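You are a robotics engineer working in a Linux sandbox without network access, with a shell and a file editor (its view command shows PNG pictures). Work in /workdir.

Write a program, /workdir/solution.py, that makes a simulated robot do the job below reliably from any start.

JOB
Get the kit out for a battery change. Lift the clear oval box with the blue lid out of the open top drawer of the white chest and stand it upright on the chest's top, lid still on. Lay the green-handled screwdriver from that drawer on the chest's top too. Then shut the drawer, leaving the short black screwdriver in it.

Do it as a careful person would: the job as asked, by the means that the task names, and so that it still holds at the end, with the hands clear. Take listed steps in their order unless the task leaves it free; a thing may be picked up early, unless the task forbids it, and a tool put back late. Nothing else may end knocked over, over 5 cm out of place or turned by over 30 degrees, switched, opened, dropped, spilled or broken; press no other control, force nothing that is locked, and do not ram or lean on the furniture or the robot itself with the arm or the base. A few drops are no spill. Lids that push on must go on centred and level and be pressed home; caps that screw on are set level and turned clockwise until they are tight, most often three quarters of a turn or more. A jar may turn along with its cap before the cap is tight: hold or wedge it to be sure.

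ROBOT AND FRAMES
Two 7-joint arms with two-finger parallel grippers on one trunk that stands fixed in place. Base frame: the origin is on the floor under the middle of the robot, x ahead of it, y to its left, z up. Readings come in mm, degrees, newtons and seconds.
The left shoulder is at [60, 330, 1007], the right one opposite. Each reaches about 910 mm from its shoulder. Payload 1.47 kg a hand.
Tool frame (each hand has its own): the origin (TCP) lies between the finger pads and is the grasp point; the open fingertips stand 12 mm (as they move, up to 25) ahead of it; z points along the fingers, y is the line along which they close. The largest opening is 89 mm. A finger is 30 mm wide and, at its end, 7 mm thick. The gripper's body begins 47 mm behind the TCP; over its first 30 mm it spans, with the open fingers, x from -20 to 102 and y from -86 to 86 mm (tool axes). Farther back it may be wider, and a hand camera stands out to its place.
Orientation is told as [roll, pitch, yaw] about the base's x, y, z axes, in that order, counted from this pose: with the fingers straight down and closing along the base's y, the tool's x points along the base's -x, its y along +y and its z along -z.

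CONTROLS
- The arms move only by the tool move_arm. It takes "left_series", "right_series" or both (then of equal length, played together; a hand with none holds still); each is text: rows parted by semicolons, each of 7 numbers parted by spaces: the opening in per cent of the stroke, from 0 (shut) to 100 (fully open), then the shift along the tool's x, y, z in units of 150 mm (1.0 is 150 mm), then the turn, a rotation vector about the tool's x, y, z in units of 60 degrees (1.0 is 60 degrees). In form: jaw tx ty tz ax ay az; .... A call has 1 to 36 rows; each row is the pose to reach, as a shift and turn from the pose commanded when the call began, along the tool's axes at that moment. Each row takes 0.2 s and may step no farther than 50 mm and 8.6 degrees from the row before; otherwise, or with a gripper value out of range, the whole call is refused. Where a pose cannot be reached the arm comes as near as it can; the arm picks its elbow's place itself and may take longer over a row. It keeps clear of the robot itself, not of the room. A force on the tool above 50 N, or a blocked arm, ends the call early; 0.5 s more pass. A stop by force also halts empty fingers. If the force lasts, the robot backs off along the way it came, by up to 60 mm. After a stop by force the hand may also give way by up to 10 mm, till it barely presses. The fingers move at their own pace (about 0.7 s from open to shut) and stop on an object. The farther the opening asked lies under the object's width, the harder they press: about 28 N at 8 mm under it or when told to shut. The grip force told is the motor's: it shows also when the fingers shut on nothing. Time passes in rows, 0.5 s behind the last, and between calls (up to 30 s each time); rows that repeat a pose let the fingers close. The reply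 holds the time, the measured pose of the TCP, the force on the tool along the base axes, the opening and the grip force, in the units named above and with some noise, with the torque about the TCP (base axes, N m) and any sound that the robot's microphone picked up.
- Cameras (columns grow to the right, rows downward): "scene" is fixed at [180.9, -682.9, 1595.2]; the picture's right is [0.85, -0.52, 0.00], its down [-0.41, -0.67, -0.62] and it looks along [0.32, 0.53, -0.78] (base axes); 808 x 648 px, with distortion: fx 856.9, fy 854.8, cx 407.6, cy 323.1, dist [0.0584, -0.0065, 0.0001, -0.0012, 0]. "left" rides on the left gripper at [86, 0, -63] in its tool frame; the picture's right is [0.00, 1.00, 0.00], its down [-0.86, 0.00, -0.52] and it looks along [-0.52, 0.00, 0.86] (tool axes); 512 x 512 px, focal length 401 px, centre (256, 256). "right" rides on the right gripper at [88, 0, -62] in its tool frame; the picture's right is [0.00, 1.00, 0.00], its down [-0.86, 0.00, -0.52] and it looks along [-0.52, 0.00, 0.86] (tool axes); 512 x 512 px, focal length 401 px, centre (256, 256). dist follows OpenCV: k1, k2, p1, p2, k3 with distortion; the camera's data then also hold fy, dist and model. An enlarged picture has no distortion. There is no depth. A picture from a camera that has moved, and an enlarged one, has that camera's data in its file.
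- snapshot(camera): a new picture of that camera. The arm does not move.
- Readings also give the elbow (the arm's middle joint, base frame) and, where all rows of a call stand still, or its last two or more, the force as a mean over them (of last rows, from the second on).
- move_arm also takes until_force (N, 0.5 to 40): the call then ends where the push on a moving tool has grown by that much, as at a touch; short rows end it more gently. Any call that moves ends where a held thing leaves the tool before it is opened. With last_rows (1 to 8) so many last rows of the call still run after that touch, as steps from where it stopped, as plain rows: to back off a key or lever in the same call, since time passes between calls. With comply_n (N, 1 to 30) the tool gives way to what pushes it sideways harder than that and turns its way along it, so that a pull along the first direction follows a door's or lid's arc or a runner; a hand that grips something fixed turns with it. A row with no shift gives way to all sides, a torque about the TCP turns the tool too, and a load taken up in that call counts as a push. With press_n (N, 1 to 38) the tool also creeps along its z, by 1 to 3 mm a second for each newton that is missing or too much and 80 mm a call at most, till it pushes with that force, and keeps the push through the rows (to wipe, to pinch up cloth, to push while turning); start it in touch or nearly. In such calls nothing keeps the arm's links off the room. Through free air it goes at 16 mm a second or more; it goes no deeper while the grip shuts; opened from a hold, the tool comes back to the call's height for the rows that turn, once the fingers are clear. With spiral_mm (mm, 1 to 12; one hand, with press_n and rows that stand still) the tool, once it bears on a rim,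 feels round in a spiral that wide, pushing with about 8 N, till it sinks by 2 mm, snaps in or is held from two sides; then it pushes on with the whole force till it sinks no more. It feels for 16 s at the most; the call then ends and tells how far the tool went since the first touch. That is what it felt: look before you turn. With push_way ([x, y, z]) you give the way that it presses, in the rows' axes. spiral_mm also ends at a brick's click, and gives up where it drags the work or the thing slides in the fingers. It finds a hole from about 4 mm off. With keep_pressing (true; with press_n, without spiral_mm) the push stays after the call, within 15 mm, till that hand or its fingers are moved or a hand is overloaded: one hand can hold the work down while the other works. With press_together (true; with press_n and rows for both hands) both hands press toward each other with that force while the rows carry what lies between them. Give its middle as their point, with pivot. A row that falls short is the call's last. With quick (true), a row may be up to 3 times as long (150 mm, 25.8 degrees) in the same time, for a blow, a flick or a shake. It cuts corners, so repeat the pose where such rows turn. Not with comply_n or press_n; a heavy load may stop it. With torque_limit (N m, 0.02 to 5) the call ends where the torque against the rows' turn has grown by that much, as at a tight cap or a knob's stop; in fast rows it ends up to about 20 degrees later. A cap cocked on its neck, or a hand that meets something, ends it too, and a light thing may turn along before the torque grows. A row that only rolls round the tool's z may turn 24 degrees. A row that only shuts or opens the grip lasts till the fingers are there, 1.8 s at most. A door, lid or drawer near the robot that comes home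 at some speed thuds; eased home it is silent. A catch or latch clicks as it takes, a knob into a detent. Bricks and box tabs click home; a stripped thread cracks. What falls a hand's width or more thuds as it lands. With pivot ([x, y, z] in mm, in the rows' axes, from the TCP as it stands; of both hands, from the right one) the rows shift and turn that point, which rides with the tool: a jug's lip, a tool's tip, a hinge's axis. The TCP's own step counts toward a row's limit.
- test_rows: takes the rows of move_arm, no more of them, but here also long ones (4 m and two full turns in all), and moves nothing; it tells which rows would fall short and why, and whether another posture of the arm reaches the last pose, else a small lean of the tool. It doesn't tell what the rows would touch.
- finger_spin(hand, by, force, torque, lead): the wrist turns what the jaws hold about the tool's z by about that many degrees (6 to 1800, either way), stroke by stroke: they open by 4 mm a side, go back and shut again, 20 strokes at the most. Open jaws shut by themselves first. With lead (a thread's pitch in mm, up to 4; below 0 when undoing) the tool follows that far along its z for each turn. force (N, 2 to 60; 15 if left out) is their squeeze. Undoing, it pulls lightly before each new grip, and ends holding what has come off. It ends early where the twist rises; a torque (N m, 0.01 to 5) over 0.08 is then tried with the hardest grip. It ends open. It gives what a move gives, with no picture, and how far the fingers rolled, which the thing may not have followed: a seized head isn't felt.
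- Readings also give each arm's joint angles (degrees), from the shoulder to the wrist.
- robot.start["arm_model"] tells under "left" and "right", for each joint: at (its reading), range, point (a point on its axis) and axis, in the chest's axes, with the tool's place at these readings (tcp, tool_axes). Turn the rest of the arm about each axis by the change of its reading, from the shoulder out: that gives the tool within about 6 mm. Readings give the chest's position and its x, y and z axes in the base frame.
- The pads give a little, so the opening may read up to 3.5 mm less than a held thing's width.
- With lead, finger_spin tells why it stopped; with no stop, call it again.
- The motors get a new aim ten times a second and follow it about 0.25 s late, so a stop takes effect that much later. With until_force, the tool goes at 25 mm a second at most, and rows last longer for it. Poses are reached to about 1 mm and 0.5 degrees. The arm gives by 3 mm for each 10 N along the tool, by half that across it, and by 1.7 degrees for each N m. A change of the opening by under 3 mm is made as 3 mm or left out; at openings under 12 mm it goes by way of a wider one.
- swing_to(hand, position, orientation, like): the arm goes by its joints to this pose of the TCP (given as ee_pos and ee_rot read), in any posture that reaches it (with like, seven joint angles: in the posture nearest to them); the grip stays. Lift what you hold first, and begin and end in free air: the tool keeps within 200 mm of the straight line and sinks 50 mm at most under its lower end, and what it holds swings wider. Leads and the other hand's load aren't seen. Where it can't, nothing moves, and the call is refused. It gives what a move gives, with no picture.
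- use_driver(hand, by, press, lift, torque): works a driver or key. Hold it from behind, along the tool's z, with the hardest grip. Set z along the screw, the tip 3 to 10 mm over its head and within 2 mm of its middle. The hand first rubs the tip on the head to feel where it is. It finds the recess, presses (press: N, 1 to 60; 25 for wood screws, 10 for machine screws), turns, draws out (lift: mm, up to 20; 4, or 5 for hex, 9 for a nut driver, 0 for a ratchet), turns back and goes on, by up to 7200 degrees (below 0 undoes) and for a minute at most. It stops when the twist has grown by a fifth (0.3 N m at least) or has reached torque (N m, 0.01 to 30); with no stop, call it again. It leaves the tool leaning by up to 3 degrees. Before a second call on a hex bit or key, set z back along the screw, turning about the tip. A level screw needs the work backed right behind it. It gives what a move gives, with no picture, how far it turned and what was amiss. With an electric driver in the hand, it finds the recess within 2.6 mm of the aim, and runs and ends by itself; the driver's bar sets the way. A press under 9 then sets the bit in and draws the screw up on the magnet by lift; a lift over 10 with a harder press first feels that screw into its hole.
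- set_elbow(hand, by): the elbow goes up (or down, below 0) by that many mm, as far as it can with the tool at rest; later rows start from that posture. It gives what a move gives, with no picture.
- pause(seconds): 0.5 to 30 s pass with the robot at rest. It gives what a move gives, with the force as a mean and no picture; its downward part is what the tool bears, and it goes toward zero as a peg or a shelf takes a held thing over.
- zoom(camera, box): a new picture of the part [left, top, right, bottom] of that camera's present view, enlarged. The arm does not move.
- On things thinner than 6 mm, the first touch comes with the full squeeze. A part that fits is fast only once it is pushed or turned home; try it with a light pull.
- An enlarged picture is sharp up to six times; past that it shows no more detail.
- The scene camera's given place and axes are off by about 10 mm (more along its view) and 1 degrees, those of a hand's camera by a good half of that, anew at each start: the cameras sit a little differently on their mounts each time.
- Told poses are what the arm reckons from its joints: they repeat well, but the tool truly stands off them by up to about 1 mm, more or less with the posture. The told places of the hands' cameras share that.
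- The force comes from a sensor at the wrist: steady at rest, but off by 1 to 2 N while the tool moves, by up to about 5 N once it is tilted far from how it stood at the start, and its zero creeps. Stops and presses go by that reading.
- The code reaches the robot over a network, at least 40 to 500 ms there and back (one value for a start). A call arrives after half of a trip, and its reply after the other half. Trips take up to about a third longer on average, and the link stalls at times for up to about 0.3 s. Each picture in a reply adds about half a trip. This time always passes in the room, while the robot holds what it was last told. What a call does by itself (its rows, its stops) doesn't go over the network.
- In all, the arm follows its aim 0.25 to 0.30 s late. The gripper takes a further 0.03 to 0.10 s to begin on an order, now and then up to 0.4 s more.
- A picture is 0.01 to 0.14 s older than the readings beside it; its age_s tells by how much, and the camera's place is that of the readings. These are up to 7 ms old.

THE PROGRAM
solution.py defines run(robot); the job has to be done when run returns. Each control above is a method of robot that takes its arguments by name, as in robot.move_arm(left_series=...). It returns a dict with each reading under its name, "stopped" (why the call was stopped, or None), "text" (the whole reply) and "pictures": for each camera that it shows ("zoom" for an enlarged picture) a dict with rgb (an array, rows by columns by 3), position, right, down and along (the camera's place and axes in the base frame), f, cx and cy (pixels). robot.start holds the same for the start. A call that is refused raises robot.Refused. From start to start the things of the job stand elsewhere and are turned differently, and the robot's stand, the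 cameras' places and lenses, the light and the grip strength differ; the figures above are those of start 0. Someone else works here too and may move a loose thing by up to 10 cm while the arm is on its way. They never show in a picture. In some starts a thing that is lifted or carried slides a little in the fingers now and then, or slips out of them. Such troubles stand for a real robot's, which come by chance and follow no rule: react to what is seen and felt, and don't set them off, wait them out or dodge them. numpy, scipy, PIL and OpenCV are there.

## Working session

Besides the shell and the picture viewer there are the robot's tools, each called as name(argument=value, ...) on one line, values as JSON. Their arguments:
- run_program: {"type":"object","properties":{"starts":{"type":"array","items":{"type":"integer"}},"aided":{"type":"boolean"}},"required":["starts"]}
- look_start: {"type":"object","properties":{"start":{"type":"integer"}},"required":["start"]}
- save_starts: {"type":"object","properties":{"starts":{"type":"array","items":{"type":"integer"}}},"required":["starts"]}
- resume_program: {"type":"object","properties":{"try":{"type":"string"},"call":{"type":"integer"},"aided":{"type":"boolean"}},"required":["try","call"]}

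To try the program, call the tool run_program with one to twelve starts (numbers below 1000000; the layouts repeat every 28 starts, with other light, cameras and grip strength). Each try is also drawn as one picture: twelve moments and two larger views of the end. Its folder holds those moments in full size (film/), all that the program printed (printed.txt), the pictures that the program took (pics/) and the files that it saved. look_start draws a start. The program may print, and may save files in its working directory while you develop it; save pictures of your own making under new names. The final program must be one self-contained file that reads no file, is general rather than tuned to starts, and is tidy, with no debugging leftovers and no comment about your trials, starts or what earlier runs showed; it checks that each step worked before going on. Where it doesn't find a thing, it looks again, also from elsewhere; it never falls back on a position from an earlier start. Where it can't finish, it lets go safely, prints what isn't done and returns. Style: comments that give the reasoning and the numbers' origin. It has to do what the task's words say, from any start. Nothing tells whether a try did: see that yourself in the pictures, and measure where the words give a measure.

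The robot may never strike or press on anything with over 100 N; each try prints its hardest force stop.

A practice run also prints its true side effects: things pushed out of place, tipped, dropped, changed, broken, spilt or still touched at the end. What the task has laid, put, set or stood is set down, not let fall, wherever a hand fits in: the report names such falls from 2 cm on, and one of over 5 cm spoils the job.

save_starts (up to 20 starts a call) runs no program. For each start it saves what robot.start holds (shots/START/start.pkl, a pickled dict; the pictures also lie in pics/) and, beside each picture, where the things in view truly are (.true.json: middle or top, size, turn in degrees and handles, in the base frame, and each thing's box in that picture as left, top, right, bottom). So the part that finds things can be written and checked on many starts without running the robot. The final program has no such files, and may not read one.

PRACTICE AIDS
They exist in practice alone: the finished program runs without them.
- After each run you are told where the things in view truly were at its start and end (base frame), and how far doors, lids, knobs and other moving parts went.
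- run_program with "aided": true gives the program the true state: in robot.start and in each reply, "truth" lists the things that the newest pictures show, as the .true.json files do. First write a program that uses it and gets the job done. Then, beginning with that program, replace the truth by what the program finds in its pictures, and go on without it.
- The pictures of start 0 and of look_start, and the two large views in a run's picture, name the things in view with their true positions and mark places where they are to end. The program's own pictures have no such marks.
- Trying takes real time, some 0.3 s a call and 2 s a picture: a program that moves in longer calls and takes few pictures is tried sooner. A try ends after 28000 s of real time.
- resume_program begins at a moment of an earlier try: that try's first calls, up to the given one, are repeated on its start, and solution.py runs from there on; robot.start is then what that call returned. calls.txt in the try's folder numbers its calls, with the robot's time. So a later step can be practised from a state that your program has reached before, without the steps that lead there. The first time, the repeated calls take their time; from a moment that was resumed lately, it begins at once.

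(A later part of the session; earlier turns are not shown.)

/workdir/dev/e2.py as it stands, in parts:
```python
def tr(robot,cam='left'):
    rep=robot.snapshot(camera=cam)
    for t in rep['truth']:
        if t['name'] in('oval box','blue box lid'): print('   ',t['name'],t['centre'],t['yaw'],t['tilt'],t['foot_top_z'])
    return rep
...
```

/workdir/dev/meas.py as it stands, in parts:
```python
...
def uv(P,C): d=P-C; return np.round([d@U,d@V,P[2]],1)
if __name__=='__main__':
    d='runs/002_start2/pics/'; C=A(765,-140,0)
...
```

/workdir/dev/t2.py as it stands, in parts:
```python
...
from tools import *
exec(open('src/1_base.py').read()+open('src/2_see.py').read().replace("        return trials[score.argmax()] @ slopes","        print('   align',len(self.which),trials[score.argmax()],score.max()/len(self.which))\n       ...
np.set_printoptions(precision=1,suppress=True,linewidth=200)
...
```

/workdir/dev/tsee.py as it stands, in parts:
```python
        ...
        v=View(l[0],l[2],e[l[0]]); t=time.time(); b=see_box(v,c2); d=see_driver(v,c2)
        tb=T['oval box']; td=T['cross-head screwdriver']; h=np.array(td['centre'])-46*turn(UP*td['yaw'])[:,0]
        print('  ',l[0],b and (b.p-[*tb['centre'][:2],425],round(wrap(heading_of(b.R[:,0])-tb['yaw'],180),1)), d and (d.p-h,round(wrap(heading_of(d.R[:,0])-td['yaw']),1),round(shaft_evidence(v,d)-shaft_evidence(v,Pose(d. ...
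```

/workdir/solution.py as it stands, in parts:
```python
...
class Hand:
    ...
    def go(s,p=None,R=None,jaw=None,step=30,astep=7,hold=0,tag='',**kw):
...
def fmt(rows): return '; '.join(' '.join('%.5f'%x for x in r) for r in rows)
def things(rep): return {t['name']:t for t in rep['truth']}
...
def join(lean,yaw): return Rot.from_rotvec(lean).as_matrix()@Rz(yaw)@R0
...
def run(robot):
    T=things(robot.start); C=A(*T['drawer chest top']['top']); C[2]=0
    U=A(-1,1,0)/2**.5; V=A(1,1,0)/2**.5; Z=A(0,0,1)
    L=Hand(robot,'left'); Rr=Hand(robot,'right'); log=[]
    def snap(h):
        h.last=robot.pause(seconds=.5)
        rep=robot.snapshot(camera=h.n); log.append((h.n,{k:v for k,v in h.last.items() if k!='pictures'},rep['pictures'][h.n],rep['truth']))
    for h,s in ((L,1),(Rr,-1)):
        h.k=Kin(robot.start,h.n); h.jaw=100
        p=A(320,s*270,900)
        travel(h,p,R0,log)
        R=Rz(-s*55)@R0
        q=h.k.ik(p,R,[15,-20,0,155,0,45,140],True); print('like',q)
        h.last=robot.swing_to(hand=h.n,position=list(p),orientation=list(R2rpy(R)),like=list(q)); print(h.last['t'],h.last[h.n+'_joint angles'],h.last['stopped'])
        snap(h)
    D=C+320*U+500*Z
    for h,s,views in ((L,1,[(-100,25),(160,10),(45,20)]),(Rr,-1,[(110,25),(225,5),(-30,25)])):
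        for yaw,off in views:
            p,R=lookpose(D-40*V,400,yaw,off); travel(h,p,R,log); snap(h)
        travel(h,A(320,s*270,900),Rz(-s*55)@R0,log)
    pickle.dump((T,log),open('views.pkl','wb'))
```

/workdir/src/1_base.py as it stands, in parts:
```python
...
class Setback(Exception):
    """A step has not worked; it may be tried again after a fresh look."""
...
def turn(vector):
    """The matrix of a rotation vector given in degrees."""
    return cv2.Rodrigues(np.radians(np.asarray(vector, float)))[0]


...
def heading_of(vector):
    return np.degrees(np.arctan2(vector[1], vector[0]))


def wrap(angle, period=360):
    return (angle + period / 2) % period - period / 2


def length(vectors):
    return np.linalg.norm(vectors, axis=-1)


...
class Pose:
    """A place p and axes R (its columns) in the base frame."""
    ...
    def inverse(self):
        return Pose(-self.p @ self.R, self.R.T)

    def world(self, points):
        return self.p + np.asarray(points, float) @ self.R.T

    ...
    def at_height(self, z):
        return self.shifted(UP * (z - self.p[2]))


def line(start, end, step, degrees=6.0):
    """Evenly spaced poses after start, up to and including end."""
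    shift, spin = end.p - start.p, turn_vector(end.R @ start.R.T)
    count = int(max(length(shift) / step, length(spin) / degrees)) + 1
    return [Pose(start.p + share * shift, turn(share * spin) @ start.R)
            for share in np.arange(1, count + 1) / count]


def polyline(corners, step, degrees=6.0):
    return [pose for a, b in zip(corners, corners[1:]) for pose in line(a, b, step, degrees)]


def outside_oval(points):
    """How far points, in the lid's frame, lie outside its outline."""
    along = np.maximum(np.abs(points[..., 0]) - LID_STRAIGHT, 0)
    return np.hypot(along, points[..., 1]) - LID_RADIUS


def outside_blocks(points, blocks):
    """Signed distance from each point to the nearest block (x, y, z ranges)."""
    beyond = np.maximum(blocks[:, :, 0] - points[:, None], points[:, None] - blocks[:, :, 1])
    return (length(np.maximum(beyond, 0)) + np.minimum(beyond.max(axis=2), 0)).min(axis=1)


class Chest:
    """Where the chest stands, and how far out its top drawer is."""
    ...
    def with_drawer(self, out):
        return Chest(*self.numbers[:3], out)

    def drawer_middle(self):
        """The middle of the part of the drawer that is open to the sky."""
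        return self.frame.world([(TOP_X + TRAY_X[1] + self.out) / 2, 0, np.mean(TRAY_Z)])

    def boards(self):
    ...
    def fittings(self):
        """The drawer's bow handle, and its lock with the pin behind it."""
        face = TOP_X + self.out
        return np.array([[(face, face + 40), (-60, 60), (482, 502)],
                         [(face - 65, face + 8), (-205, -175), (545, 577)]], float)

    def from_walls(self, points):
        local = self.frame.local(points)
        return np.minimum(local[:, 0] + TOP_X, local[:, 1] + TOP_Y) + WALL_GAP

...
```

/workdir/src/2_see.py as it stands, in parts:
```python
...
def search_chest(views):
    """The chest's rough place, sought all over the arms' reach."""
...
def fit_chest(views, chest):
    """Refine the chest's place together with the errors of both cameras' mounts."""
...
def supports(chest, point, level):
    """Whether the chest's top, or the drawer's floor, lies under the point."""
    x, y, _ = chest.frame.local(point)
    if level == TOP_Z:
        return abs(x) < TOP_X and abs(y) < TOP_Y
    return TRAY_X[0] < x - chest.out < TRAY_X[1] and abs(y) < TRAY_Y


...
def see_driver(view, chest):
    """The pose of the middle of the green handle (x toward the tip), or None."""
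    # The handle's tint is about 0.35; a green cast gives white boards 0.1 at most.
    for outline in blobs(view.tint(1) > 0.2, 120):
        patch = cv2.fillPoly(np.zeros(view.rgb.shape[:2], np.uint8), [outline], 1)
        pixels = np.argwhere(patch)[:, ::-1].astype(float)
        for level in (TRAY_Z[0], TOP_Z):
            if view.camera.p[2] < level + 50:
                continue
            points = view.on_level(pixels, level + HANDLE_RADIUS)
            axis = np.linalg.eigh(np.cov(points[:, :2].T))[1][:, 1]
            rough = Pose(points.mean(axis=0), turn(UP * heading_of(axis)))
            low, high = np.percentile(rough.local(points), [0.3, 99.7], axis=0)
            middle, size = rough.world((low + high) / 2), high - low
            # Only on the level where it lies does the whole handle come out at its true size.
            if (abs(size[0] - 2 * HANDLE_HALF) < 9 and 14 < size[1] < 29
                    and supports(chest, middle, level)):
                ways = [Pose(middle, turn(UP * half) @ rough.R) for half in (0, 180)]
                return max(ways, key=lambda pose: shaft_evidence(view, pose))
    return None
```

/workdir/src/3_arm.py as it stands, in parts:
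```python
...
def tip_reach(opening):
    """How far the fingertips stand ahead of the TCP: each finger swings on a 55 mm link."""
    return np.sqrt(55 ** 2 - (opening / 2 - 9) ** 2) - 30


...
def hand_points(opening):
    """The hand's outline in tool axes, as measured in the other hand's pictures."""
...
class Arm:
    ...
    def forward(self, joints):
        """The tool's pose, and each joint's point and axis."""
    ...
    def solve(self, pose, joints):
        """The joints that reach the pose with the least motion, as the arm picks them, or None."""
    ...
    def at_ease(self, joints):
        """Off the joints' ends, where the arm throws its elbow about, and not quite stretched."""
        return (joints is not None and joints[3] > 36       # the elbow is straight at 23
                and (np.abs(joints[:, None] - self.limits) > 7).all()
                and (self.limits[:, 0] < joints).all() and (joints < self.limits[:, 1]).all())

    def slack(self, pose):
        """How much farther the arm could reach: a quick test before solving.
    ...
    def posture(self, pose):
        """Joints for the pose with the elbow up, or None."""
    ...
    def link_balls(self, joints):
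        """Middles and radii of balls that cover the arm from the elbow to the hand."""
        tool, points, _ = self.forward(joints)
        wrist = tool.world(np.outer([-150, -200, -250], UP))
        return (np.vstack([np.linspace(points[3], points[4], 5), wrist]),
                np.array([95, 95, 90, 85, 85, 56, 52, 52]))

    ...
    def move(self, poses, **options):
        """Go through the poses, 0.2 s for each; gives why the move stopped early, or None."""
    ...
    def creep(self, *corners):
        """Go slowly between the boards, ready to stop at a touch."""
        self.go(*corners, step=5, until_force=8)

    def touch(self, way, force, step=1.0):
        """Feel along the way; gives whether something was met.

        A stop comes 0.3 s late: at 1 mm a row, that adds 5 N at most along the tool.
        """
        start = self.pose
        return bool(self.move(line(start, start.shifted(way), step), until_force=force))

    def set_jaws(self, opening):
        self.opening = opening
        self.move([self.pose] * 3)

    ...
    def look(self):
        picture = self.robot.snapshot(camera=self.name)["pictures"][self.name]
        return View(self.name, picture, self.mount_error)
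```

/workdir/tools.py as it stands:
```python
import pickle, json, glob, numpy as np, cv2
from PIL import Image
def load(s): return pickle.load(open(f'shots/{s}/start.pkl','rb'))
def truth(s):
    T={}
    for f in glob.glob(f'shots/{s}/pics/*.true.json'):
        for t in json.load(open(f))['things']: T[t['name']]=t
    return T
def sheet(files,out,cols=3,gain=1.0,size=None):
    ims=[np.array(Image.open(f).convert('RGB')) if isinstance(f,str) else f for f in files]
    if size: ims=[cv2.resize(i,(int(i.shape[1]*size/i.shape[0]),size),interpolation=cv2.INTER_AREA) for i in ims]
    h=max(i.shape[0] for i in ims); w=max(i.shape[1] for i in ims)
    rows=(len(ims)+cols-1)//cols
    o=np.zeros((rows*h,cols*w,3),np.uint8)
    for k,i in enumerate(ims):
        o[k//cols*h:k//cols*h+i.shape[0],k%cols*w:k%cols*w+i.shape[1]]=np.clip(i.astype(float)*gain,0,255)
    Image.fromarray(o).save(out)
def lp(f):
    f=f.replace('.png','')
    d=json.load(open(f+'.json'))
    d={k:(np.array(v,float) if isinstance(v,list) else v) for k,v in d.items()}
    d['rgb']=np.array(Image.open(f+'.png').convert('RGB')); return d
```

```bash
cd /workdir; python3 - <<'E'
s=open('src/2_see.py').read()
s=s.replace('''            middle, size = rough.world((low + high) / 2), high - low
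            # Only on the level where it lies does the whole handle come out at its true size.
            if (abs(size[0] - 2 * HANDLE_HALF) < 9 and 14 < size[1] < 29
                    and supports(chest, middle, level)):''','''            middle, size = rough.world((low + high) / 2), high - low
            # Only on the level where it lies does the whole handle come out at its
            # true size. Seen at a slant, its end faces and its flank add to that.
            eye = rough.local(view.camera.p)
            expected = np.array([2 * HANDLE_HALF + 10 * abs(eye[0] / eye[2]),
                                 2 * HANDLE_RADIUS * np.hypot(1, eye[1] / eye[2])])
            if (np.abs(size[:2] - expected) < (9, 5)).all() and supports(chest, middle, level):''')
open('src/2_see.py','w').write(s)
E
cat > src/4_things.py <<'E'
# -------------------------------------------------------------- the things

# The hand's pose in a thing's frame as it takes it and as it sets it down.
# The lower the cost, the better the hold.
Grip = namedtuple("Grip", "cost taking setting")


class Box:
    name = "the oval box"
    see = staticmethod(see_box)
    rest = 0                # height of its frame over what it rests on
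    period = 180            # it looks the same after half a turn
    opening = 32            # leaves 12 mm on each side of the rim
    held = (3.5, 11)        # jaw widths that mean that the rim is held
    headroom = 30           # over the top's edge, as it is carried
    margins = (20, 70)      # from the top's edges: the least, and plenty
    outline = np.array([(end * LID_STRAIGHT + end * LID_RADIUS * np.cos(a), LID_RADIUS * np.sin(a), z)
                        for end in (-1, 1) for a in np.linspace(-np.pi / 2, np.pi / 2, 9)
                        for z in (0, BOX_HEIGHT)])

    @staticmethod
    def distance(points):
        return np.maximum(outside_oval(points), np.abs(points[:, 2] - BOX_HEIGHT / 2) - BOX_HEIGHT / 2)

    @staticmethod
    def grips():
        """One fingertip stands on the sunken lid; the other comes from outside the rim."""
        tip = Pose(-UP * tip_reach(Box.opening), np.eye(3))
        for along, side, half in itertools.product((0, -12, 12, -24, 24), (-1, 1), (0, 180)):
            pinch = (along, side * (LID_RADIUS - RIM_WIDTH / 2), BOX_HEIGHT - RIM_HEIGHT)
            upright = turn(UP * half) @ FINGERS_DOWN
            # The box hangs about 4 degrees askew; leaning the hand as much levels it.
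            leaning = turn(-X * side * 4) @ upright
            yield Grip(3 * abs(along), Pose(pinch, upright) @ tip, Pose(pinch, leaning) @ tip)


class Driver:
    name = "the green screwdriver"
    see = staticmethod(see_driver)
    rest = HANDLE_RADIUS
    period = 360
    opening = 30            # leaves 6 mm on each side; wider, the knuckles meet the drawer's walls
    held = (11, 22)
    headroom = 45
    margins = (30, 90)
    outline = np.array([(x, y, -HANDLE_RADIUS) for x in np.linspace(-HANDLE_HALF, TIP_AT, 8)
                        for y in (-HANDLE_RADIUS, HANDLE_RADIUS)])

    @staticmethod
    def distance(points):
        nearest = np.outer(np.clip(points[:, 0], -HANDLE_HALF, TIP_AT), X)
        return length(points - nearest) - HANDLE_RADIUS

    @staticmethod
    def grips():
        """Across the handle, best by the neck, where it balances; leaning if a board is near."""
        def hand(along, half, lean, roll):
            R = turn(X * roll) @ turn(Y * lean) @ turn(UP * half) @ FINGERS_DOWN
            corner = -X * np.sign(R[2, 0]) * min(abs(lean) / 3, 12)     # the part that reaches down
            pose = Pose(X * along, R) @ Pose(-corner - UP * tip_reach(Driver.opening), np.eye(3))
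            sink = pose.world(hand_points(Driver.opening))[:, 2].min() + HANDLE_RADIUS
            way = turn(X * roll) @ UP
            return pose.shifted(-way * sink / way[2])                   # till a fingertip touches

        for along, half, lean, roll in itertools.product(
                (10, -5, 26, -22), (0, 180), (0, -12, 12, -24, 24, -36, 36), (0, -5, 5, -10, 10, -15, 15)):
            yield Grip(abs(along - 10) + abs(lean) + 0.5 * roll ** 2,
                       hand(along, half, lean, roll), hand(along, half, lean, 0))


E
cat > src/5_plan.py <<'E'
# ---------------------------------------------------------------- planning

TRAVEL_Z = 800      # a swing may sink by 50 and still clear the box on the chest's top
NEAR = 28           # the last look is taken from this far short of the grip
LIFT = 28           # clears a screwdriver below, and the overhang of the top above

# The arm's joints at the start of way_in, and the hand's poses on its way to
# the thing and, with the thing, to just over its place.
Plan = namedtuple("Plan", "cost arm grip joints way_in way_out")


def park_pose(arm):
    """Near its shoulder, out of the other arm's way, the camera toward the work."""
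    return Pose((320, arm.side * 270, 900), turn(UP * -55 * arm.side) @ FINGERS_DOWN)


class Planner:
    """What is known of the room, and the moves that it allows."""

    def __init__(self, arms):
        self.arms = arms
        self.chest = None
        self.things = {}        # where each was last seen
        self.parked = {arm: arm.link_balls(arm.posture(park_pose(arm))) for arm in arms}

    def clearance(self, points, ignore=None):
        """The points' least distance from the chest, the walls and the things."""
        chest = self.chest
        blocks = np.vstack([chest.boards(), chest.fittings()])
        return min(outside_blocks(chest.frame.local(points), blocks).min(),
                   chest.from_walls(points).min() - 10,
                   *(kind.distance(pose.local(points)).min() - 5
                     for kind, pose in self.things.items() if kind is not ignore))

    def hand_clearance(self, poses, opening, ignore=None):
        points = hand_points(opening)
        return min(self.clearance(pose.world(points), ignore) for pose in poses)

    def links_clear(self, arm, joints):
        middles, radii = arm.link_balls(joints)
        others, other_radii = next(balls for a, balls in self.parked.items() if a is not arm)
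        chest = self.chest
        return ((chest.from_walls(middles) > radii + 15).all()
                and (outside_blocks(chest.frame.local(middles), chest.boards()) > radii).all()
                and (length(middles[:, None] - others) > radii[:, None] + other_radii).all())

    def follow(self, arm, joints, corners):
        """The joints after straight moves through the corners, or None if the arm can't."""
        for pose in polyline(corners, 40, 12):
            joints = arm.solve(pose, joints)
            if not (arm.at_ease(joints) and self.links_clear(arm, joints)):
                return None
        return joints

    def swing_clear(self, arm, start, end):
        between = np.linspace(start, end, 2 + int(np.abs(end - start).max() / 10))[1:]
        return (all(self.links_clear(arm, joints) for joints in between)
                and self.hand_clearance([arm.forward(j)[0] for j in between], JAW_STROKE) > 10)

    def entry(self, arm, pose):
        """Joints for a pose in free air that the arm can swing to from its park, or None."""
        joints = arm.posture(pose) if arm.slack(pose) > 0 else None
        if joints is not None and self.swing_clear(arm, arm.posture(park_pose(arm)), joints):
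            return joints
        return None

    def viewpoints(self, arm, target):
        """Poses from which the hand's camera looks down at the target, from opposite sides in turn."""
        outward = heading_of(target - arm.shoulder)
        tilt = np.degrees(np.arccos(arm.camera.R[2, 2]))
        for aside, slant in ((90, 14), (-90, 14), (35, 25), (-35, 25), (150, 5), (60, 35), (-60, 35)):
            R = turn(UP * (outward - arm.side * aside)) @ FINGERS_DOWN @ turn(Y * (tilt - slant))
            along = R @ arm.camera.R[:, 2]
            pose = Pose(target - R @ arm.camera.p, R)
            pose = pose.shifted(along * min(-430, (TRAVEL_Z - pose.p[2]) / along[2]))
            joints = self.entry(arm, pose)
            if joints is not None:
                yield pose, joints

    def edge_margin(self, kind, pose):
        """How far the whole thing lies inside the edges of the chest's top."""
        local = self.chest.frame.local(pose.world(kind.outline))
        return ([TOP_X, TOP_Y] - np.abs(local[:, :2])).min()

    def into_the_open(self, kind, pose):
        """The shift that takes a thing in the drawer out from under the top and off the walls."""
        if pose.p[2] > TRAY_Z[1]:
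            return np.zeros(3)
        chest = self.chest
        local = chest.frame.local(pose.world(kind.outline))[:, :2]
        least = np.array([TOP_X, -TRAY_Y]) - local.min(axis=0)
        most = np.array([TRAY_X[1] + chest.out, TRAY_Y]) - local.max(axis=0)
        room = np.minimum((most - least) / 2, kind.margins[1])
        return chest.frame.R[:, :2] @ np.clip(0, least + room, most - room)

    def places(self, kind, pose):
        """Poses for the thing on the top, best first, each with its cost and its turn."""
        found = []
        middle = kind.outline.mean(axis=0) * [1, 1, 0]
        heading = heading_of(self.chest.frame.R.T @ pose.R[:, 0])
        for x, y, angle in itertools.product((-40, 0, 30, 60, 80, 95, 105, 113),
                                             np.arange(-140, 141, 28), range(0, 360, 15)):
            R = turn(UP * angle)
            place = self.chest.frame @ Pose((x, y, TOP_Z + kind.rest) - R @ middle, R)
            margin, spin = self.edge_margin(kind, place), wrap(angle - heading)
            if margin < kind.margins[0] or abs(spin) > 165:
                continue
            if all(other.distance(at.local(place.world(kind.outline))).min() > 50
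                   for other, at in self.things.items() if other is not kind):
                cost = max(kind.margins[1] - margin, 0) + abs(spin) / 6 + length(place.p - pose.p) / 10
                found.append((cost, spin, place))
        return sorted(found, key=lambda entry: entry[0])

    def plan_with(self, arm, kind, pose, grip, places):
        """The best plan for that arm and grip, or None."""
        taking = pose @ grip.taking
        if arm.slack(taking) < 0:
            return None
        aside = self.into_the_open(kind, pose)
        near = taking.shifted(-NEAR * taking.R[:, 2])
        lifted = taking.shifted(LIFT * UP)
        carry_z = TOP_Z + kind.rest + kind.headroom + grip.taking.p[2]
        way_in = [near.shifted(aside).at_height(TRAVEL_Z), near.shifted(aside + 10 * UP), near]
        way_out = [lifted, lifted.shifted(aside), lifted.shifted(aside).at_height(carry_z)]
        # The fingertips are meant to touch down, so the hand is tested just short of that.
        room = self.hand_clearance([taking.shifted(15 * UP)], kind.opening, kind)
        path = [*way_in, taking.shifted(5 * UP), *way_out]
        if room < 4 or self.hand_clearance(polyline(path, 12), kind.opening, kind) < 4:
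            return None
        entry = self.entry(arm, way_in[0])
        joints = None if entry is None else self.follow(arm, entry, [*way_in, taking, *way_out])
        if joints is None:
            return None
        raised, tries = way_out[-1], 0
        roll_sense = np.sign(arm.forward(joints)[2][6, 2])
        for cost, spin, place in places:
            setting = place @ grip.setting
            sweep = heading_of(setting.p - arm.shoulder) - heading_of(raised.p - arm.shoulder)
            if arm.slack(setting) < 0 or abs(joints[6] + roll_sense * (spin - sweep)) > 180:
                continue
            over, low = setting.shifted(kind.headroom * UP), setting.shifted(12 * UP)
            path = [raised, over, low, setting.at_height(TRAVEL_Z)]
            load = [hand @ grip.setting.inverse() for hand in line(raised, over, 15)]
            if (self.hand_clearance(polyline(path, 15), kind.opening, kind) > 8
                    and min(self.clearance(at.world(kind.outline), kind) for at in load) > 8
                    and self.follow(arm, joints, path) is not None):
                cost += grip.cost + 4 * max(14 - room, 0)
                return Plan(cost, arm, grip, entry, way_in, [*way_out, over, low])
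            tries += 1
            if tries == 15:
                break
        return None

    def plan_transfer(self, kind, pose, grips):
        """The best way to bring the thing onto the top, or None."""
        places, best = self.places(kind, pose), None
        for grip in sorted(grips, key=lambda grip: grip.cost) if places else []:
            if best and grip.cost + places[0][0] >= best.cost:
                break
            for arm in self.arms:
                plan = self.plan_with(arm, kind, pose, grip, places)
                if plan and (not best or plan.cost < best.cost):
                    best = plan
        return best

    def plan_push(self):
        """An arm, its joints and its poses over and before the drawer's front, and at home."""
        chest = self.chest
        outward = chest.frame.R[:, 0]
        for y, lean, arm, half in itertools.product((0, 100, -100), (20, 30), self.arms[::-1], (180, 0)):
            # The hand leans back, so that only its fingertips' edge meets the
            # front, between the handle and the upper edge.
            R = turn(Y * lean) @ turn(UP * half) @ FINGERS_DOWN
            edge = np.array([-16 * np.sign(R[0, 0]), 0, tip_reach(0)])
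            home = chest.frame @ Pose((TOP_X, y, FRONT_Z[1] - 40) - R @ edge, R)
            before = home.shifted(outward * (chest.out + 15))
            over = before.at_height(TRAVEL_Z)
            away = home.shifted(outward * 60)
            entry = self.entry(arm, over)
            path = [over, before, home.shifted(-10 * outward), away, away.at_height(TRAVEL_Z)]
            if entry is None or self.follow(arm, entry, path) is None:
                continue
            room = self.hand_clearance(line(over, before, 12), 0)
            self.chest = chest.with_drawer(0)
            room = min(room, self.hand_clearance([home.shifted(10 * outward)], 0))
            self.chest = chest
            hand = home.world(hand_points(0))
            if room > 8 and all(kind.distance(at.local(hand)).min() > 15 for kind, at in self.things.items()):
                return arm, entry, over, before, home
        return None


E
cat > src/6_job.py <<'E'
# ----------------------------------------------------------------- the job

class Job:
    def __init__(self, robot):
        readings = dict(robot.start)
        self.arms = [Arm(robot, name, readings) for name in ("left", "right")]
        self.planner = Planner(self.arms)
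        self.active = None      # the arm that is out of its park, if any

    def swing(self, arm, pose, joints):
        """Bring a hand to a pose in free air; only one arm is out at a time."""
        if self.active is not arm or not self.planner.swing_clear(arm, arm.joints, joints):
            self.park()
        self.active = arm
        arm.swing(pose, joints)

    def park(self):
        arm = self.active
        if arm:
            arm.swing(park_pose(arm), arm.posture(park_pose(arm)))
            self.active = None

    def withdraw(self):
        """Take the empty hand up into free air, out from under the top if need be."""
        arm = self.active
        if not arm or arm.pose.p[2] > TRAVEL_Z - 10:
            return
        pose = arm.pose
        back = pose.shifted(-NEAR * pose.R[:, 2])
        inward = (self.planner.chest.drawer_middle() - pose.p) * [1, 1, 0]
        ways = [[back, back.shifted(share * inward), back.shifted(share * inward).at_height(TRAVEL_Z)]
                for share in (0, 0.25, 0.5, 0.75)]
        way = max(ways, key=lambda way: min(
            self.planner.hand_clearance(polyline(way, 15), arm.opening), 5))
        arm.go(back, step=6)
        arm.go(*way[1:], step=12)

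    def views(self, targets, arms=None):
        """Pictures of the targets, each from a new side."""
        for arm in arms or sorted(self.arms, key=lambda arm: arm is not self.active):
            sides = [self.planner.viewpoints(arm, target) for target in targets]
            for viewpoint in itertools.chain(*itertools.zip_longest(*sides)):
                if viewpoint:
                    self.swing(arm, *viewpoint)
                    if arm.opening != JAW_STROKE:
                        arm.set_jaws(JAW_STROKE)
                    yield arm.look()

    def survey(self):
        """Find the chest, and the errors of the cameras' mounts."""
        planner = self.planner
        for arm in self.arms:
            if not planner.chest:
                # Nothing is known of the room yet, so the hand is drawn in before it swings.
                arm.move(line(arm.pose, Pose((340, arm.side * 190, 900), arm.pose.R), 25))
            self.active = arm
            self.park()
        views = [arm.look() for arm in self.arms]
        planner.chest, _, agreement = fit_chest(views, search_chest(views))
        for heading in (-30, 30, 70):
            if agreement > 0.75:
                break
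            for arm in self.arms:
                pose = Pose(park_pose(arm).p + [40, -70 * arm.side, 40],
                            turn(UP * heading * arm.side) @ park_pose(arm).R)
                joints = arm.posture(pose)
                if joints is not None:
                    self.active = arm
                    arm.swing(pose, joints)
                    views.append(arm.look())
                    self.park()
            planner.chest, _, agreement = fit_chest(views, search_chest(views))
        if agreement > 0.75:
            # Views from opposite sides part a camera's error from the chest's place.
            for arm in self.arms[::-1]:
                views += itertools.islice(self.views([planner.chest.drawer_middle()], [arm]), 2)
            planner.chest, errors, agreement = fit_chest(views, planner.chest)
            for arm in self.arms:
                arm.mount_error = errors[arm.name]
        if agreement <= 0.75:
            raise Setback("the chest wasn't found")

    def locate(self, kind):
        """Look for the thing, from ever new sides till it is seen."""
        planner = self.planner
        targets = [planner.chest.drawer_middle(), planner.chest.frame.world([60, 0, TOP_Z + 40])]
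        last = planner.things.get(kind)
        if last and last.p[2] > TRAY_Z[1]:
            targets.reverse()
        here = [self.active.look()] if self.active else []
        for view in itertools.chain(here, self.views(targets)):
            pose = kind.see(view, planner.chest)
            if pose:
                planner.things[kind] = pose
                return pose
        planner.things.pop(kind, None)
        return None

    def on_top(self, kind, pose):
        return abs(pose.p[2] - kind.rest - TOP_Z) < 8 and self.planner.edge_margin(kind, pose) > 12

    def confirm(self, arm, kind, pose):
        """A closer look on the way: gives the thing's pose, if it is still about where it was."""
        seen = kind.see(arm.look(), self.planner.chest)
        if not seen:
            raise Setback(f"{kind.name} isn't seen where it was")
        self.planner.things[kind] = seen
        shift = (seen.p - pose.p) * [1, 1, 0]
        spin = wrap(heading_of(seen.R[:, 0]) - heading_of(pose.R[:, 0]), 180)
        if length(shift) > 12 or abs(spin) > 8:
            raise Setback(f"{kind.name} has moved")
        return Pose(pose.p + shift, turn(UP * spin) @ pose.R)

    def take(self, plan, kind, pose):
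        arm = plan.arm
        self.swing(arm, plan.way_in[0], plan.joints)
        arm.opening = kind.opening
        arm.go(plan.way_in[1].at_height(max(plan.way_in[1].p[2], TOP_Z + 45)), step=15)
        arm.creep(*plan.way_in[1:])
        taking = self.confirm(arm, kind, pose) @ plan.grip.taking
        down = taking.R[:, 2]
        arm.creep(taking.shifted(-NEAR * down), taking.shifted(-20 * down))
        # The rim is only 6 mm high and the handle's middle 9, so the depth is found by touch.
        arm.touch(26 * down, 4)
        short = (taking.p - arm.pose.p) @ down
        if abs(short) > 3.5:
            raise Setback(f"the fingers stopped {short:.0f} mm short of their depth at {kind.name}")
        arm.set_jaws(0)
        if not kind.held[0] < arm.width < kind.held[1]:
            raise Setback(f"the jaws shut to {arm.width:.0f} mm at {kind.name}")

    def carry(self, plan, kind):
        arm = plan.arm
        lifted, shifted, raised, over, low = plan.way_out
        arm.go(lifted, shifted, step=7)
        arm.go(raised, over, step=15, degrees=5)
        if arm.width < 2:
            raise Setback(f"{kind.name} has slipped out")

    def set_down(self, plan, kind):
        arm = plan.arm
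        if not arm.touch(-UP * (kind.headroom + 8), 4, step=1.5):
            raise Setback(f"{kind.name} didn't meet the top")
        self.planner.things[kind] = arm.pose @ plan.grip.setting.inverse()
        arm.set_jaws(kind.opening)

    def let_go(self, kind):
        """After a setback: set down what may still be held, open the jaws and withdraw."""
        arm = self.active
        if arm and arm.opening == 0:
            if arm.width > 2:
                arm.touch(UP * (TRAY_Z[0] - arm.pose.p[2]), 4, step=2.5)
            arm.set_jaws(kind.opening)
        self.withdraw()

    def bring_out(self, kind):
        """Bring the thing onto the top; gives whether it has been seen resting there."""
        grips = list(kind.grips())
        for tries_left in range(8, -1, -1):
            pose = self.locate(kind)
            if not pose:
                print(f"{kind.name} wasn't found")
                return False
            if self.on_top(kind, pose):
                return True
            plan = self.planner.plan_transfer(kind, pose, grips) if tries_left else None
            if not plan:
                return False
            try:
                self.take(plan, kind, pose)
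                self.carry(plan, kind)
                self.set_down(plan, kind)
            except Setback as setback:
                print(setback)
            self.let_go(kind)

    def shut_drawer(self):
        planner = self.planner
        plan = planner.plan_push()
        if not plan:
            return False
        arm, joints, over, before, home = plan
        inward = -planner.chest.frame.R[:, 0]
        self.swing(arm, over, joints)
        arm.opening = 0
        arm.go(before.at_height(TOP_Z + 30), step=15)
        arm.creep(before)
        arm.touch(inward * 25, 3)
        for d in (250, 200, 100, 50, 25, 12):
            arm.move(line(arm.pose, home.shifted(-inward * d), 5), until_force=35)
        for d in (8, 6, 4, 2, 1, 0, -1, -2, -4):
            arm.move(line(arm.pose, home.shifted(-inward * d), 0.6), until_force=20)
            print((home.p - arm.pose.p) @ inward, arm.force @ inward)
        arm.go(home.shifted(-60 * inward), step=10)
        planner.chest = planner.chest.with_drawer(0)
        self.withdraw()
        return True


def run(robot):
    job = Job(robot)
    job.survey()
    job.bring_out(Box) and job.bring_out(Driver) and job.shut_drawer()
    job.park()
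E
cat > dev/wrap.py <<'E'


# ---- development wrapper (not part of the final file)
import pickle as _pickle, time as _time, traceback as _tb
np.set_printoptions(precision=1, suppress=True, linewidth=200)
_LOG = []
_VIEWS = []
def _log(*a): _LOG.append(' '.join(str(x) for x in a))
class _Spy:
    def __init__(s, r): s._r = r; s.start = r.start; s.Refused = r.Refused; s.n = 0
    def __getattr__(s, name):
        f = getattr(s._r, name)
        def g(**k):
            rep = f(**k); s.n += 1
            who = '/'.join(x.name for x in _tb.extract_stack()[-6:-1] if x.name not in ('call', 'move', 'run', '_run'))
            h = k.get('hand') or k.get('camera') or ('left' if 'left_series' in k else 'right')
            if name == 'snapshot':
                _VIEWS.append((h, s.n, rep['pictures'][h], rep.get('truth')))
                _log(s.n, who, h, [(t['name'][:5], t['centre'], t['yaw'], t['tilt']) for t in rep.get('truth', []) if t['name'][:5] in ('blue ', 'cross')])
            elif 't' in rep:
                extra = {a: b for a, b in rep.items() if a not in s.start and 'allow' not in a}
                _log(s.n, 't', rep['t'], who, h, rep[h + '_ee_pos'], rep[h + '_ee_rot'], 'F', rep[h + '_wrist_force'], 'w', rep[h + '_gripper_width'], rep[h + '_gripper_force'],
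                     np.round(rep[h + '_joint angles']).astype(int), (rep['stopped'] or '')[:110], extra or '')
                if extra or (rep['stopped'] and 'as was asked' not in rep['stopped']): print(s.n, rep['t'], who, (rep['stopped'] or '')[:120], extra or '')
            return rep
        return g
def _trace(cls, name, fmt):
    f = getattr(cls, name)
    def g(*a, **k):
        t = _time.time(); r = f(*a, **k); _log('  >>', name, fmt(r, *a), '(%.1fs)' % (_time.time() - t)); return r
    setattr(cls, name, g)
def _p(p): return p and f'{p.p} {heading_of(p.R[:, 0]):.1f}'
_trace(Job, 'survey', lambda r, j: (j.planner.chest.numbers, [a.mount_error for a in j.arms]))
_trace(Job, 'locate', lambda r, j, k: (k.name, _p(r)))
_trace(Job, 'confirm', lambda r, *a: _p(r))
_trace(Planner, 'plan_transfer', lambda r, pl, *a: r and (r.arm.name, round(float(r.cost)), r.grip.cost, r.grip.taking.p, r.grip.taking.R[:, 2], _p(pl.chest.frame.inverse() @ r.way_out[-1] @ r.grip.setting.inverse())))
_run = run
def run(robot):
    try: _run(_Spy(robot))
    finally:
        open('log.txt', 'w').write('\n'.join(_LOG) + '\n')
        _pickle.dump([(h, n, {k: v for k, v in p.items() if k != 'rgb'}, t) for h, n, p, t in _VIEWS], open('views.pkl', 'wb'))
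E
cat > build.sh <<'E'
#!/bin/sh
# build.sh [extra files]: joins the sources (and any development add-ons) into solution.py
cd /workdir; cat src/[1-6]_*.py "$@" > solution.py; python3 -m py_compile solution.py
E
chmod +x build.sh; ./build.sh dev/wrap.py
cat > dev/tplan.py <<'E'
import sys,time; sys.path.insert(0,'.')
from tools import *
exec(''.join(open(f).read() for f in sorted(glob.glob('src/[1-6]_*.py'))))
np.set_printoptions(precision=1,suppress=True,linewidth=200)
def setup(s):
    class R: start=load(s)
    T=truth(s); j=Job(R); C=T['drawer chest top']['top']; j.planner.chest=Chest(C[0],C[1],135,300)
    tb=T['blue box lid']; td=T['cross-head screwdriver']
    return j,Pose([*tb['centre'][:2],425],turn(UP*tb['yaw'])),Pose(td['centre'],turn(UP*td['yaw']))@Pose(-46*X,np.eye(3))
if __name__=='__main__':
  for s in map(int,sys.argv[1:]):
    j,b,d=setup(s); pl=j.planner; print(s,'views',[[len(list(pl.viewpoints(a,t))) for a in j.arms] for t in (pl.chest.drawer_middle(),pl.chest.frame.world([60,0,643]))])
    for k,p in((Box,b),(Driver,d)):
        t=time.time(); pl.things[k]=p; r=pl.plan_transfer(k,p,list(k.grips()))
        if not r: print('   NONE',k.name); continue
        e=r.way_out[-1].shifted(-12*UP)@r.grip.setting.inverse(); pl.things[k]=e; l=pl.chest.frame.inverse()@e
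        print('  ',k.name,r.arm.name,round(r.cost),r.grip.cost,r.grip.taking.p,r.grip.taking.R[:,2],'j7',round(r.joints[6]),'place',l.p,round(heading_of(l.R[:,0])),'margin',round(pl.edge_margin(k,e)),'%.1fs'%(time.time()-t))
    r=pl.plan_push(); print('   push',r and (r[0].name,r[1],pl.chest.frame.local(r[4].p)))
E
python3 dev/tplan.py $(seq 0 15)
```

```text
0 views [[7, 7], [5, 7]]
   the oval box left 34 0 [  0.  -47.8 120.6] [ 0.  0. -1.] j7 0 place [ 30.  28. 603.] 45 margin 74 0.3s
   the green screwdriver left 89 0.0 [10.   0.  15.7] [ 0.  0. -1.] j7 138 place [116.9 -67.6 612. ] -105 margin 44 5.5s
   push ('left', array([ 49.5, -22.4, -22.2, 172.4, 105.7,   0.8,  56.2]), array([211.,   0., 556.]))
1 views [[7, 7], [1, 7]]
   the oval box right 35 0 [  0.  -47.8 120.6] [ 0.  0. -1.] j7 -18 place [ 60. -56. 603.] 90 margin 74 0.1s
   the green screwdriver right 38 0.0 [10.   0.  15.7] [ 0.  0. -1.] j7 -101 place [-46. 140. 612.] 0 margin 91 0.7s
   push ('left', array([ 38.8, -12.4,  -9. , 169.6,  44. ,   4.7, 121.3]), array([208.3,   0. , 560.3]))
2 views [[7, 7], [1, 5]]
   the oval box left 43 0 [  0.   47.8 120.6] [ 0.  0. -1.] j7 -41 place [ 60.  56. 603.] -90 margin 74 0.2s
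   NONE the green screwdriver
   push ('left', array([ 24.5,  -7.9,  -4. , 163.4,  51.4,   9.8, 105.7]), array([208.3,   0. , 560.3]))
3 views [[7, 7], [0, 5]]
   the oval box left 92 0 [  0.  -47.8 120.6] [ 0.  0. -1.] j7 -8 place [105.  84. 603.] 90 margin 28 0.3s
   NONE the green screwdriver
   push ('left', array([ 50.8,  -5.9, -10.8, 164.8,  32.5,   1.2, 142.5]), array([208.3, 100. , 560.3]))
4 views [[7, 7], [1, 7]]
   the oval box right 36 0 [  0.  -47.8 120.6] [ 0.  0. -1.] j7 -105 place [  0. -84. 603.] -165 margin 94 0.1s
   the green screwdriver right 126 50.0 [10.  -3.4 19.1] [ 0.   0.2 -1. ] j7 -97 place [-46. 140. 612.] 0 margin 91 2.2s
   push ('left', array([ 38.9, -12.4,  -9.1, 169.5,  44.1,   4.6, 121.2]), array([208.3,   0. , 560.3]))
5 views [[7, 6], [5, 7]]
   the oval box left 45 0 [  0.  -47.8 120.6] [ 0.  0. -1.] j7 -11 place [ 30.   0. 603.] 135 margin 74 0.1s
   the green screwdriver right 109 12.0 [11.2  0.  18.5] [-0.2  0.  -1. ] j7 -94 place [ 47.5 172.5 612. ] -45 margin 34 7.6s
   push ('left', array([ 18. , -17. ,  -3.1, 171.6,  48.8,  12. , 103. ]), array([208.3,   0. , 560.3]))
6 views [[7, 7], [0, 5]]
   the oval box left 90 0 [  0.   47.8 120.6] [ 0.  0. -1.] j7 -24 place [105.  84. 603.] -90 margin 28 0.7s
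   NONE the green screwdriver
   push ('left', array([ 50.9,  -5.8, -10.9, 164.8,  32.7,   1.2, 142.3]), array([208.3, 100. , 560.3]))
7 views [[7, 7], [5, 7]]
   the oval box left 34 0 [  0.  -47.8 120.6] [ 0.  0. -1.] j7 68 place [ 60. -56. 603.] 90 margin 74 0.1s
   the green screwdriver right 95 52.5 [28.7  1.9 21.9] [-0.4 -0.1 -0.9] j7 -137 place [ 46. 140. 612.] 180 margin 91 3.9s
   push ('left', array([ 49.4, -22.4, -22.1, 172.5, 105.6,   0.8,  56.3]), array([211.,   0., 556.]))
8 views [[7, 7], [1, 5]]
   the oval box left 53 0 [  0.  -47.8 120.6] [ 0.  0. -1.] j7 -10 place [ 60.  56. 603.] 90 margin 74 0.1s
   the green screwdriver left 153 51.5 [-7.7  1.9 21.9] [ 0.4 -0.1 -0.9] j7 142 place [ 104.4 -100.1  612. ] -165 margin 41 13.1s
   push ('left', array([ 24.4,  -8. ,  -4. , 163.5,  51.1,   9.8, 105.9]), array([208.3,   0. , 560.3]))
9 views [[7, 7], [0, 7]]
   the oval box right 40 0 [  0.  -47.8 120.6] [ 0.  0. -1.] j7 -110 place [ -0. -28. 603.] -165 margin 94 0.3s
   the green screwdriver right 43 0.0 [10.   0.  15.7] [ 0.  0. -1.] j7 111 place [ 46. 140. 612.] 180 margin 91 0.7s
   push ('left', array([ 39.6,  -3.4,  -6.9, 160.2,  46.3,   5.2, 122.1]), array([208.3,   0. , 560.3]))
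10 views [[7, 7], [5, 7]]
   the oval box right 40 0 [  0.   47.8 120.6] [ 0.  0. -1.] j7 97 place [  0. -28. 603.] 0 margin 92 0.3s
   the green screwdriver right 141 62.0 [11.2  3.9 21.9] [-0.2 -0.2 -1. ] j7 73 place [ 44.4 123.9 612. ] -165 margin 97 2.0s
   push ('left', array([ 49.4, -22.4, -22.1, 172.5, 105.6,   0.8,  56.4]), array([211.,   0., 556.]))
11 views [[7, 6], [5, 7]]
   the oval box left 44 0 [  0.  -47.8 120.6] [ 0.  0. -1.] j7 145 place [ 30.   0. 603.] 135 margin 74 0.1s
   the green screwdriver right 63 0.0 [10.   0.  15.7] [ 0.  0. -1.] j7 135 place [ 76. 140. 612.] 180 margin 70 1.9s
   push ('left', array([ 18. , -16.9,  -3.2, 171.6,  48.9,  12. , 102.9]), array([208.3,   0. , 560.3]))
12 views [[7, 7], [5, 7]]
   the oval box right 34 0 [  0.  -47.8 120.6] [ 0.  0. -1.] j7 -115 place [ 30. -84. 603.] -150 margin 68 0.1s
   the green screwdriver right 38 0.0 [10.   0.  15.7] [ 0.  0. -1.] j7 92 place [ 46.  84. 612.] 180 margin 100 0.7s
   push ('left', array([ 49.4, -22.4, -22.1, 172.4, 105.6,   0.8,  56.3]), array([211.,   0., 556.]))
13 views [[7, 7], [1, 7]]
   the oval box right 36 0 [  0.   47.8 120.6] [ 0.  0. -1.] j7 21 place [ 30. -28. 603.] 60 margin 83 0.5s
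   the green screwdriver right 186 90.0 [28.7 -4.1 23.4] [-0.4  0.2 -0.9] j7 111 place [-14.4 128.1 612. ] 15 margin 69 3.8s
   push ('left', array([ 38.8, -12.4,  -9. , 169.6,  44. ,   4.7, 121.3]), array([208.3,   0. , 560.3]))
14 views [[7, 7], [5, 7]]
   the oval box right 38 0 [  0.  -47.8 120.6] [ 0.  0. -1.] j7 -99 place [  0. -84. 603.] -165 margin 94 0.1s
   the green screwdriver right 34 0.0 [10.   0.  15.7] [ 0.  0. -1.] j7 -106 place [ 44.4  67.9 612. ] -165 margin 101 0.6s
   push ('left', array([ 49.3, -22.3, -22.1, 172.3, 106. ,   0.9,  55.9]), array([211.,   0., 556.]))
15 views [[7, 7], [0, 5]]
   the oval box left 86 0 [  0.  -47.8 120.6] [ 0.  0. -1.] j7 133 place [105.  84. 603.] 90 margin 28 0.5s
   NONE the green screwdriver
   push ('left', array([ 50.9,  -5.8, -10.9, 164.8,  32.7,   1.2, 142.2]), array([208.3, 100. , 560.3]))
```

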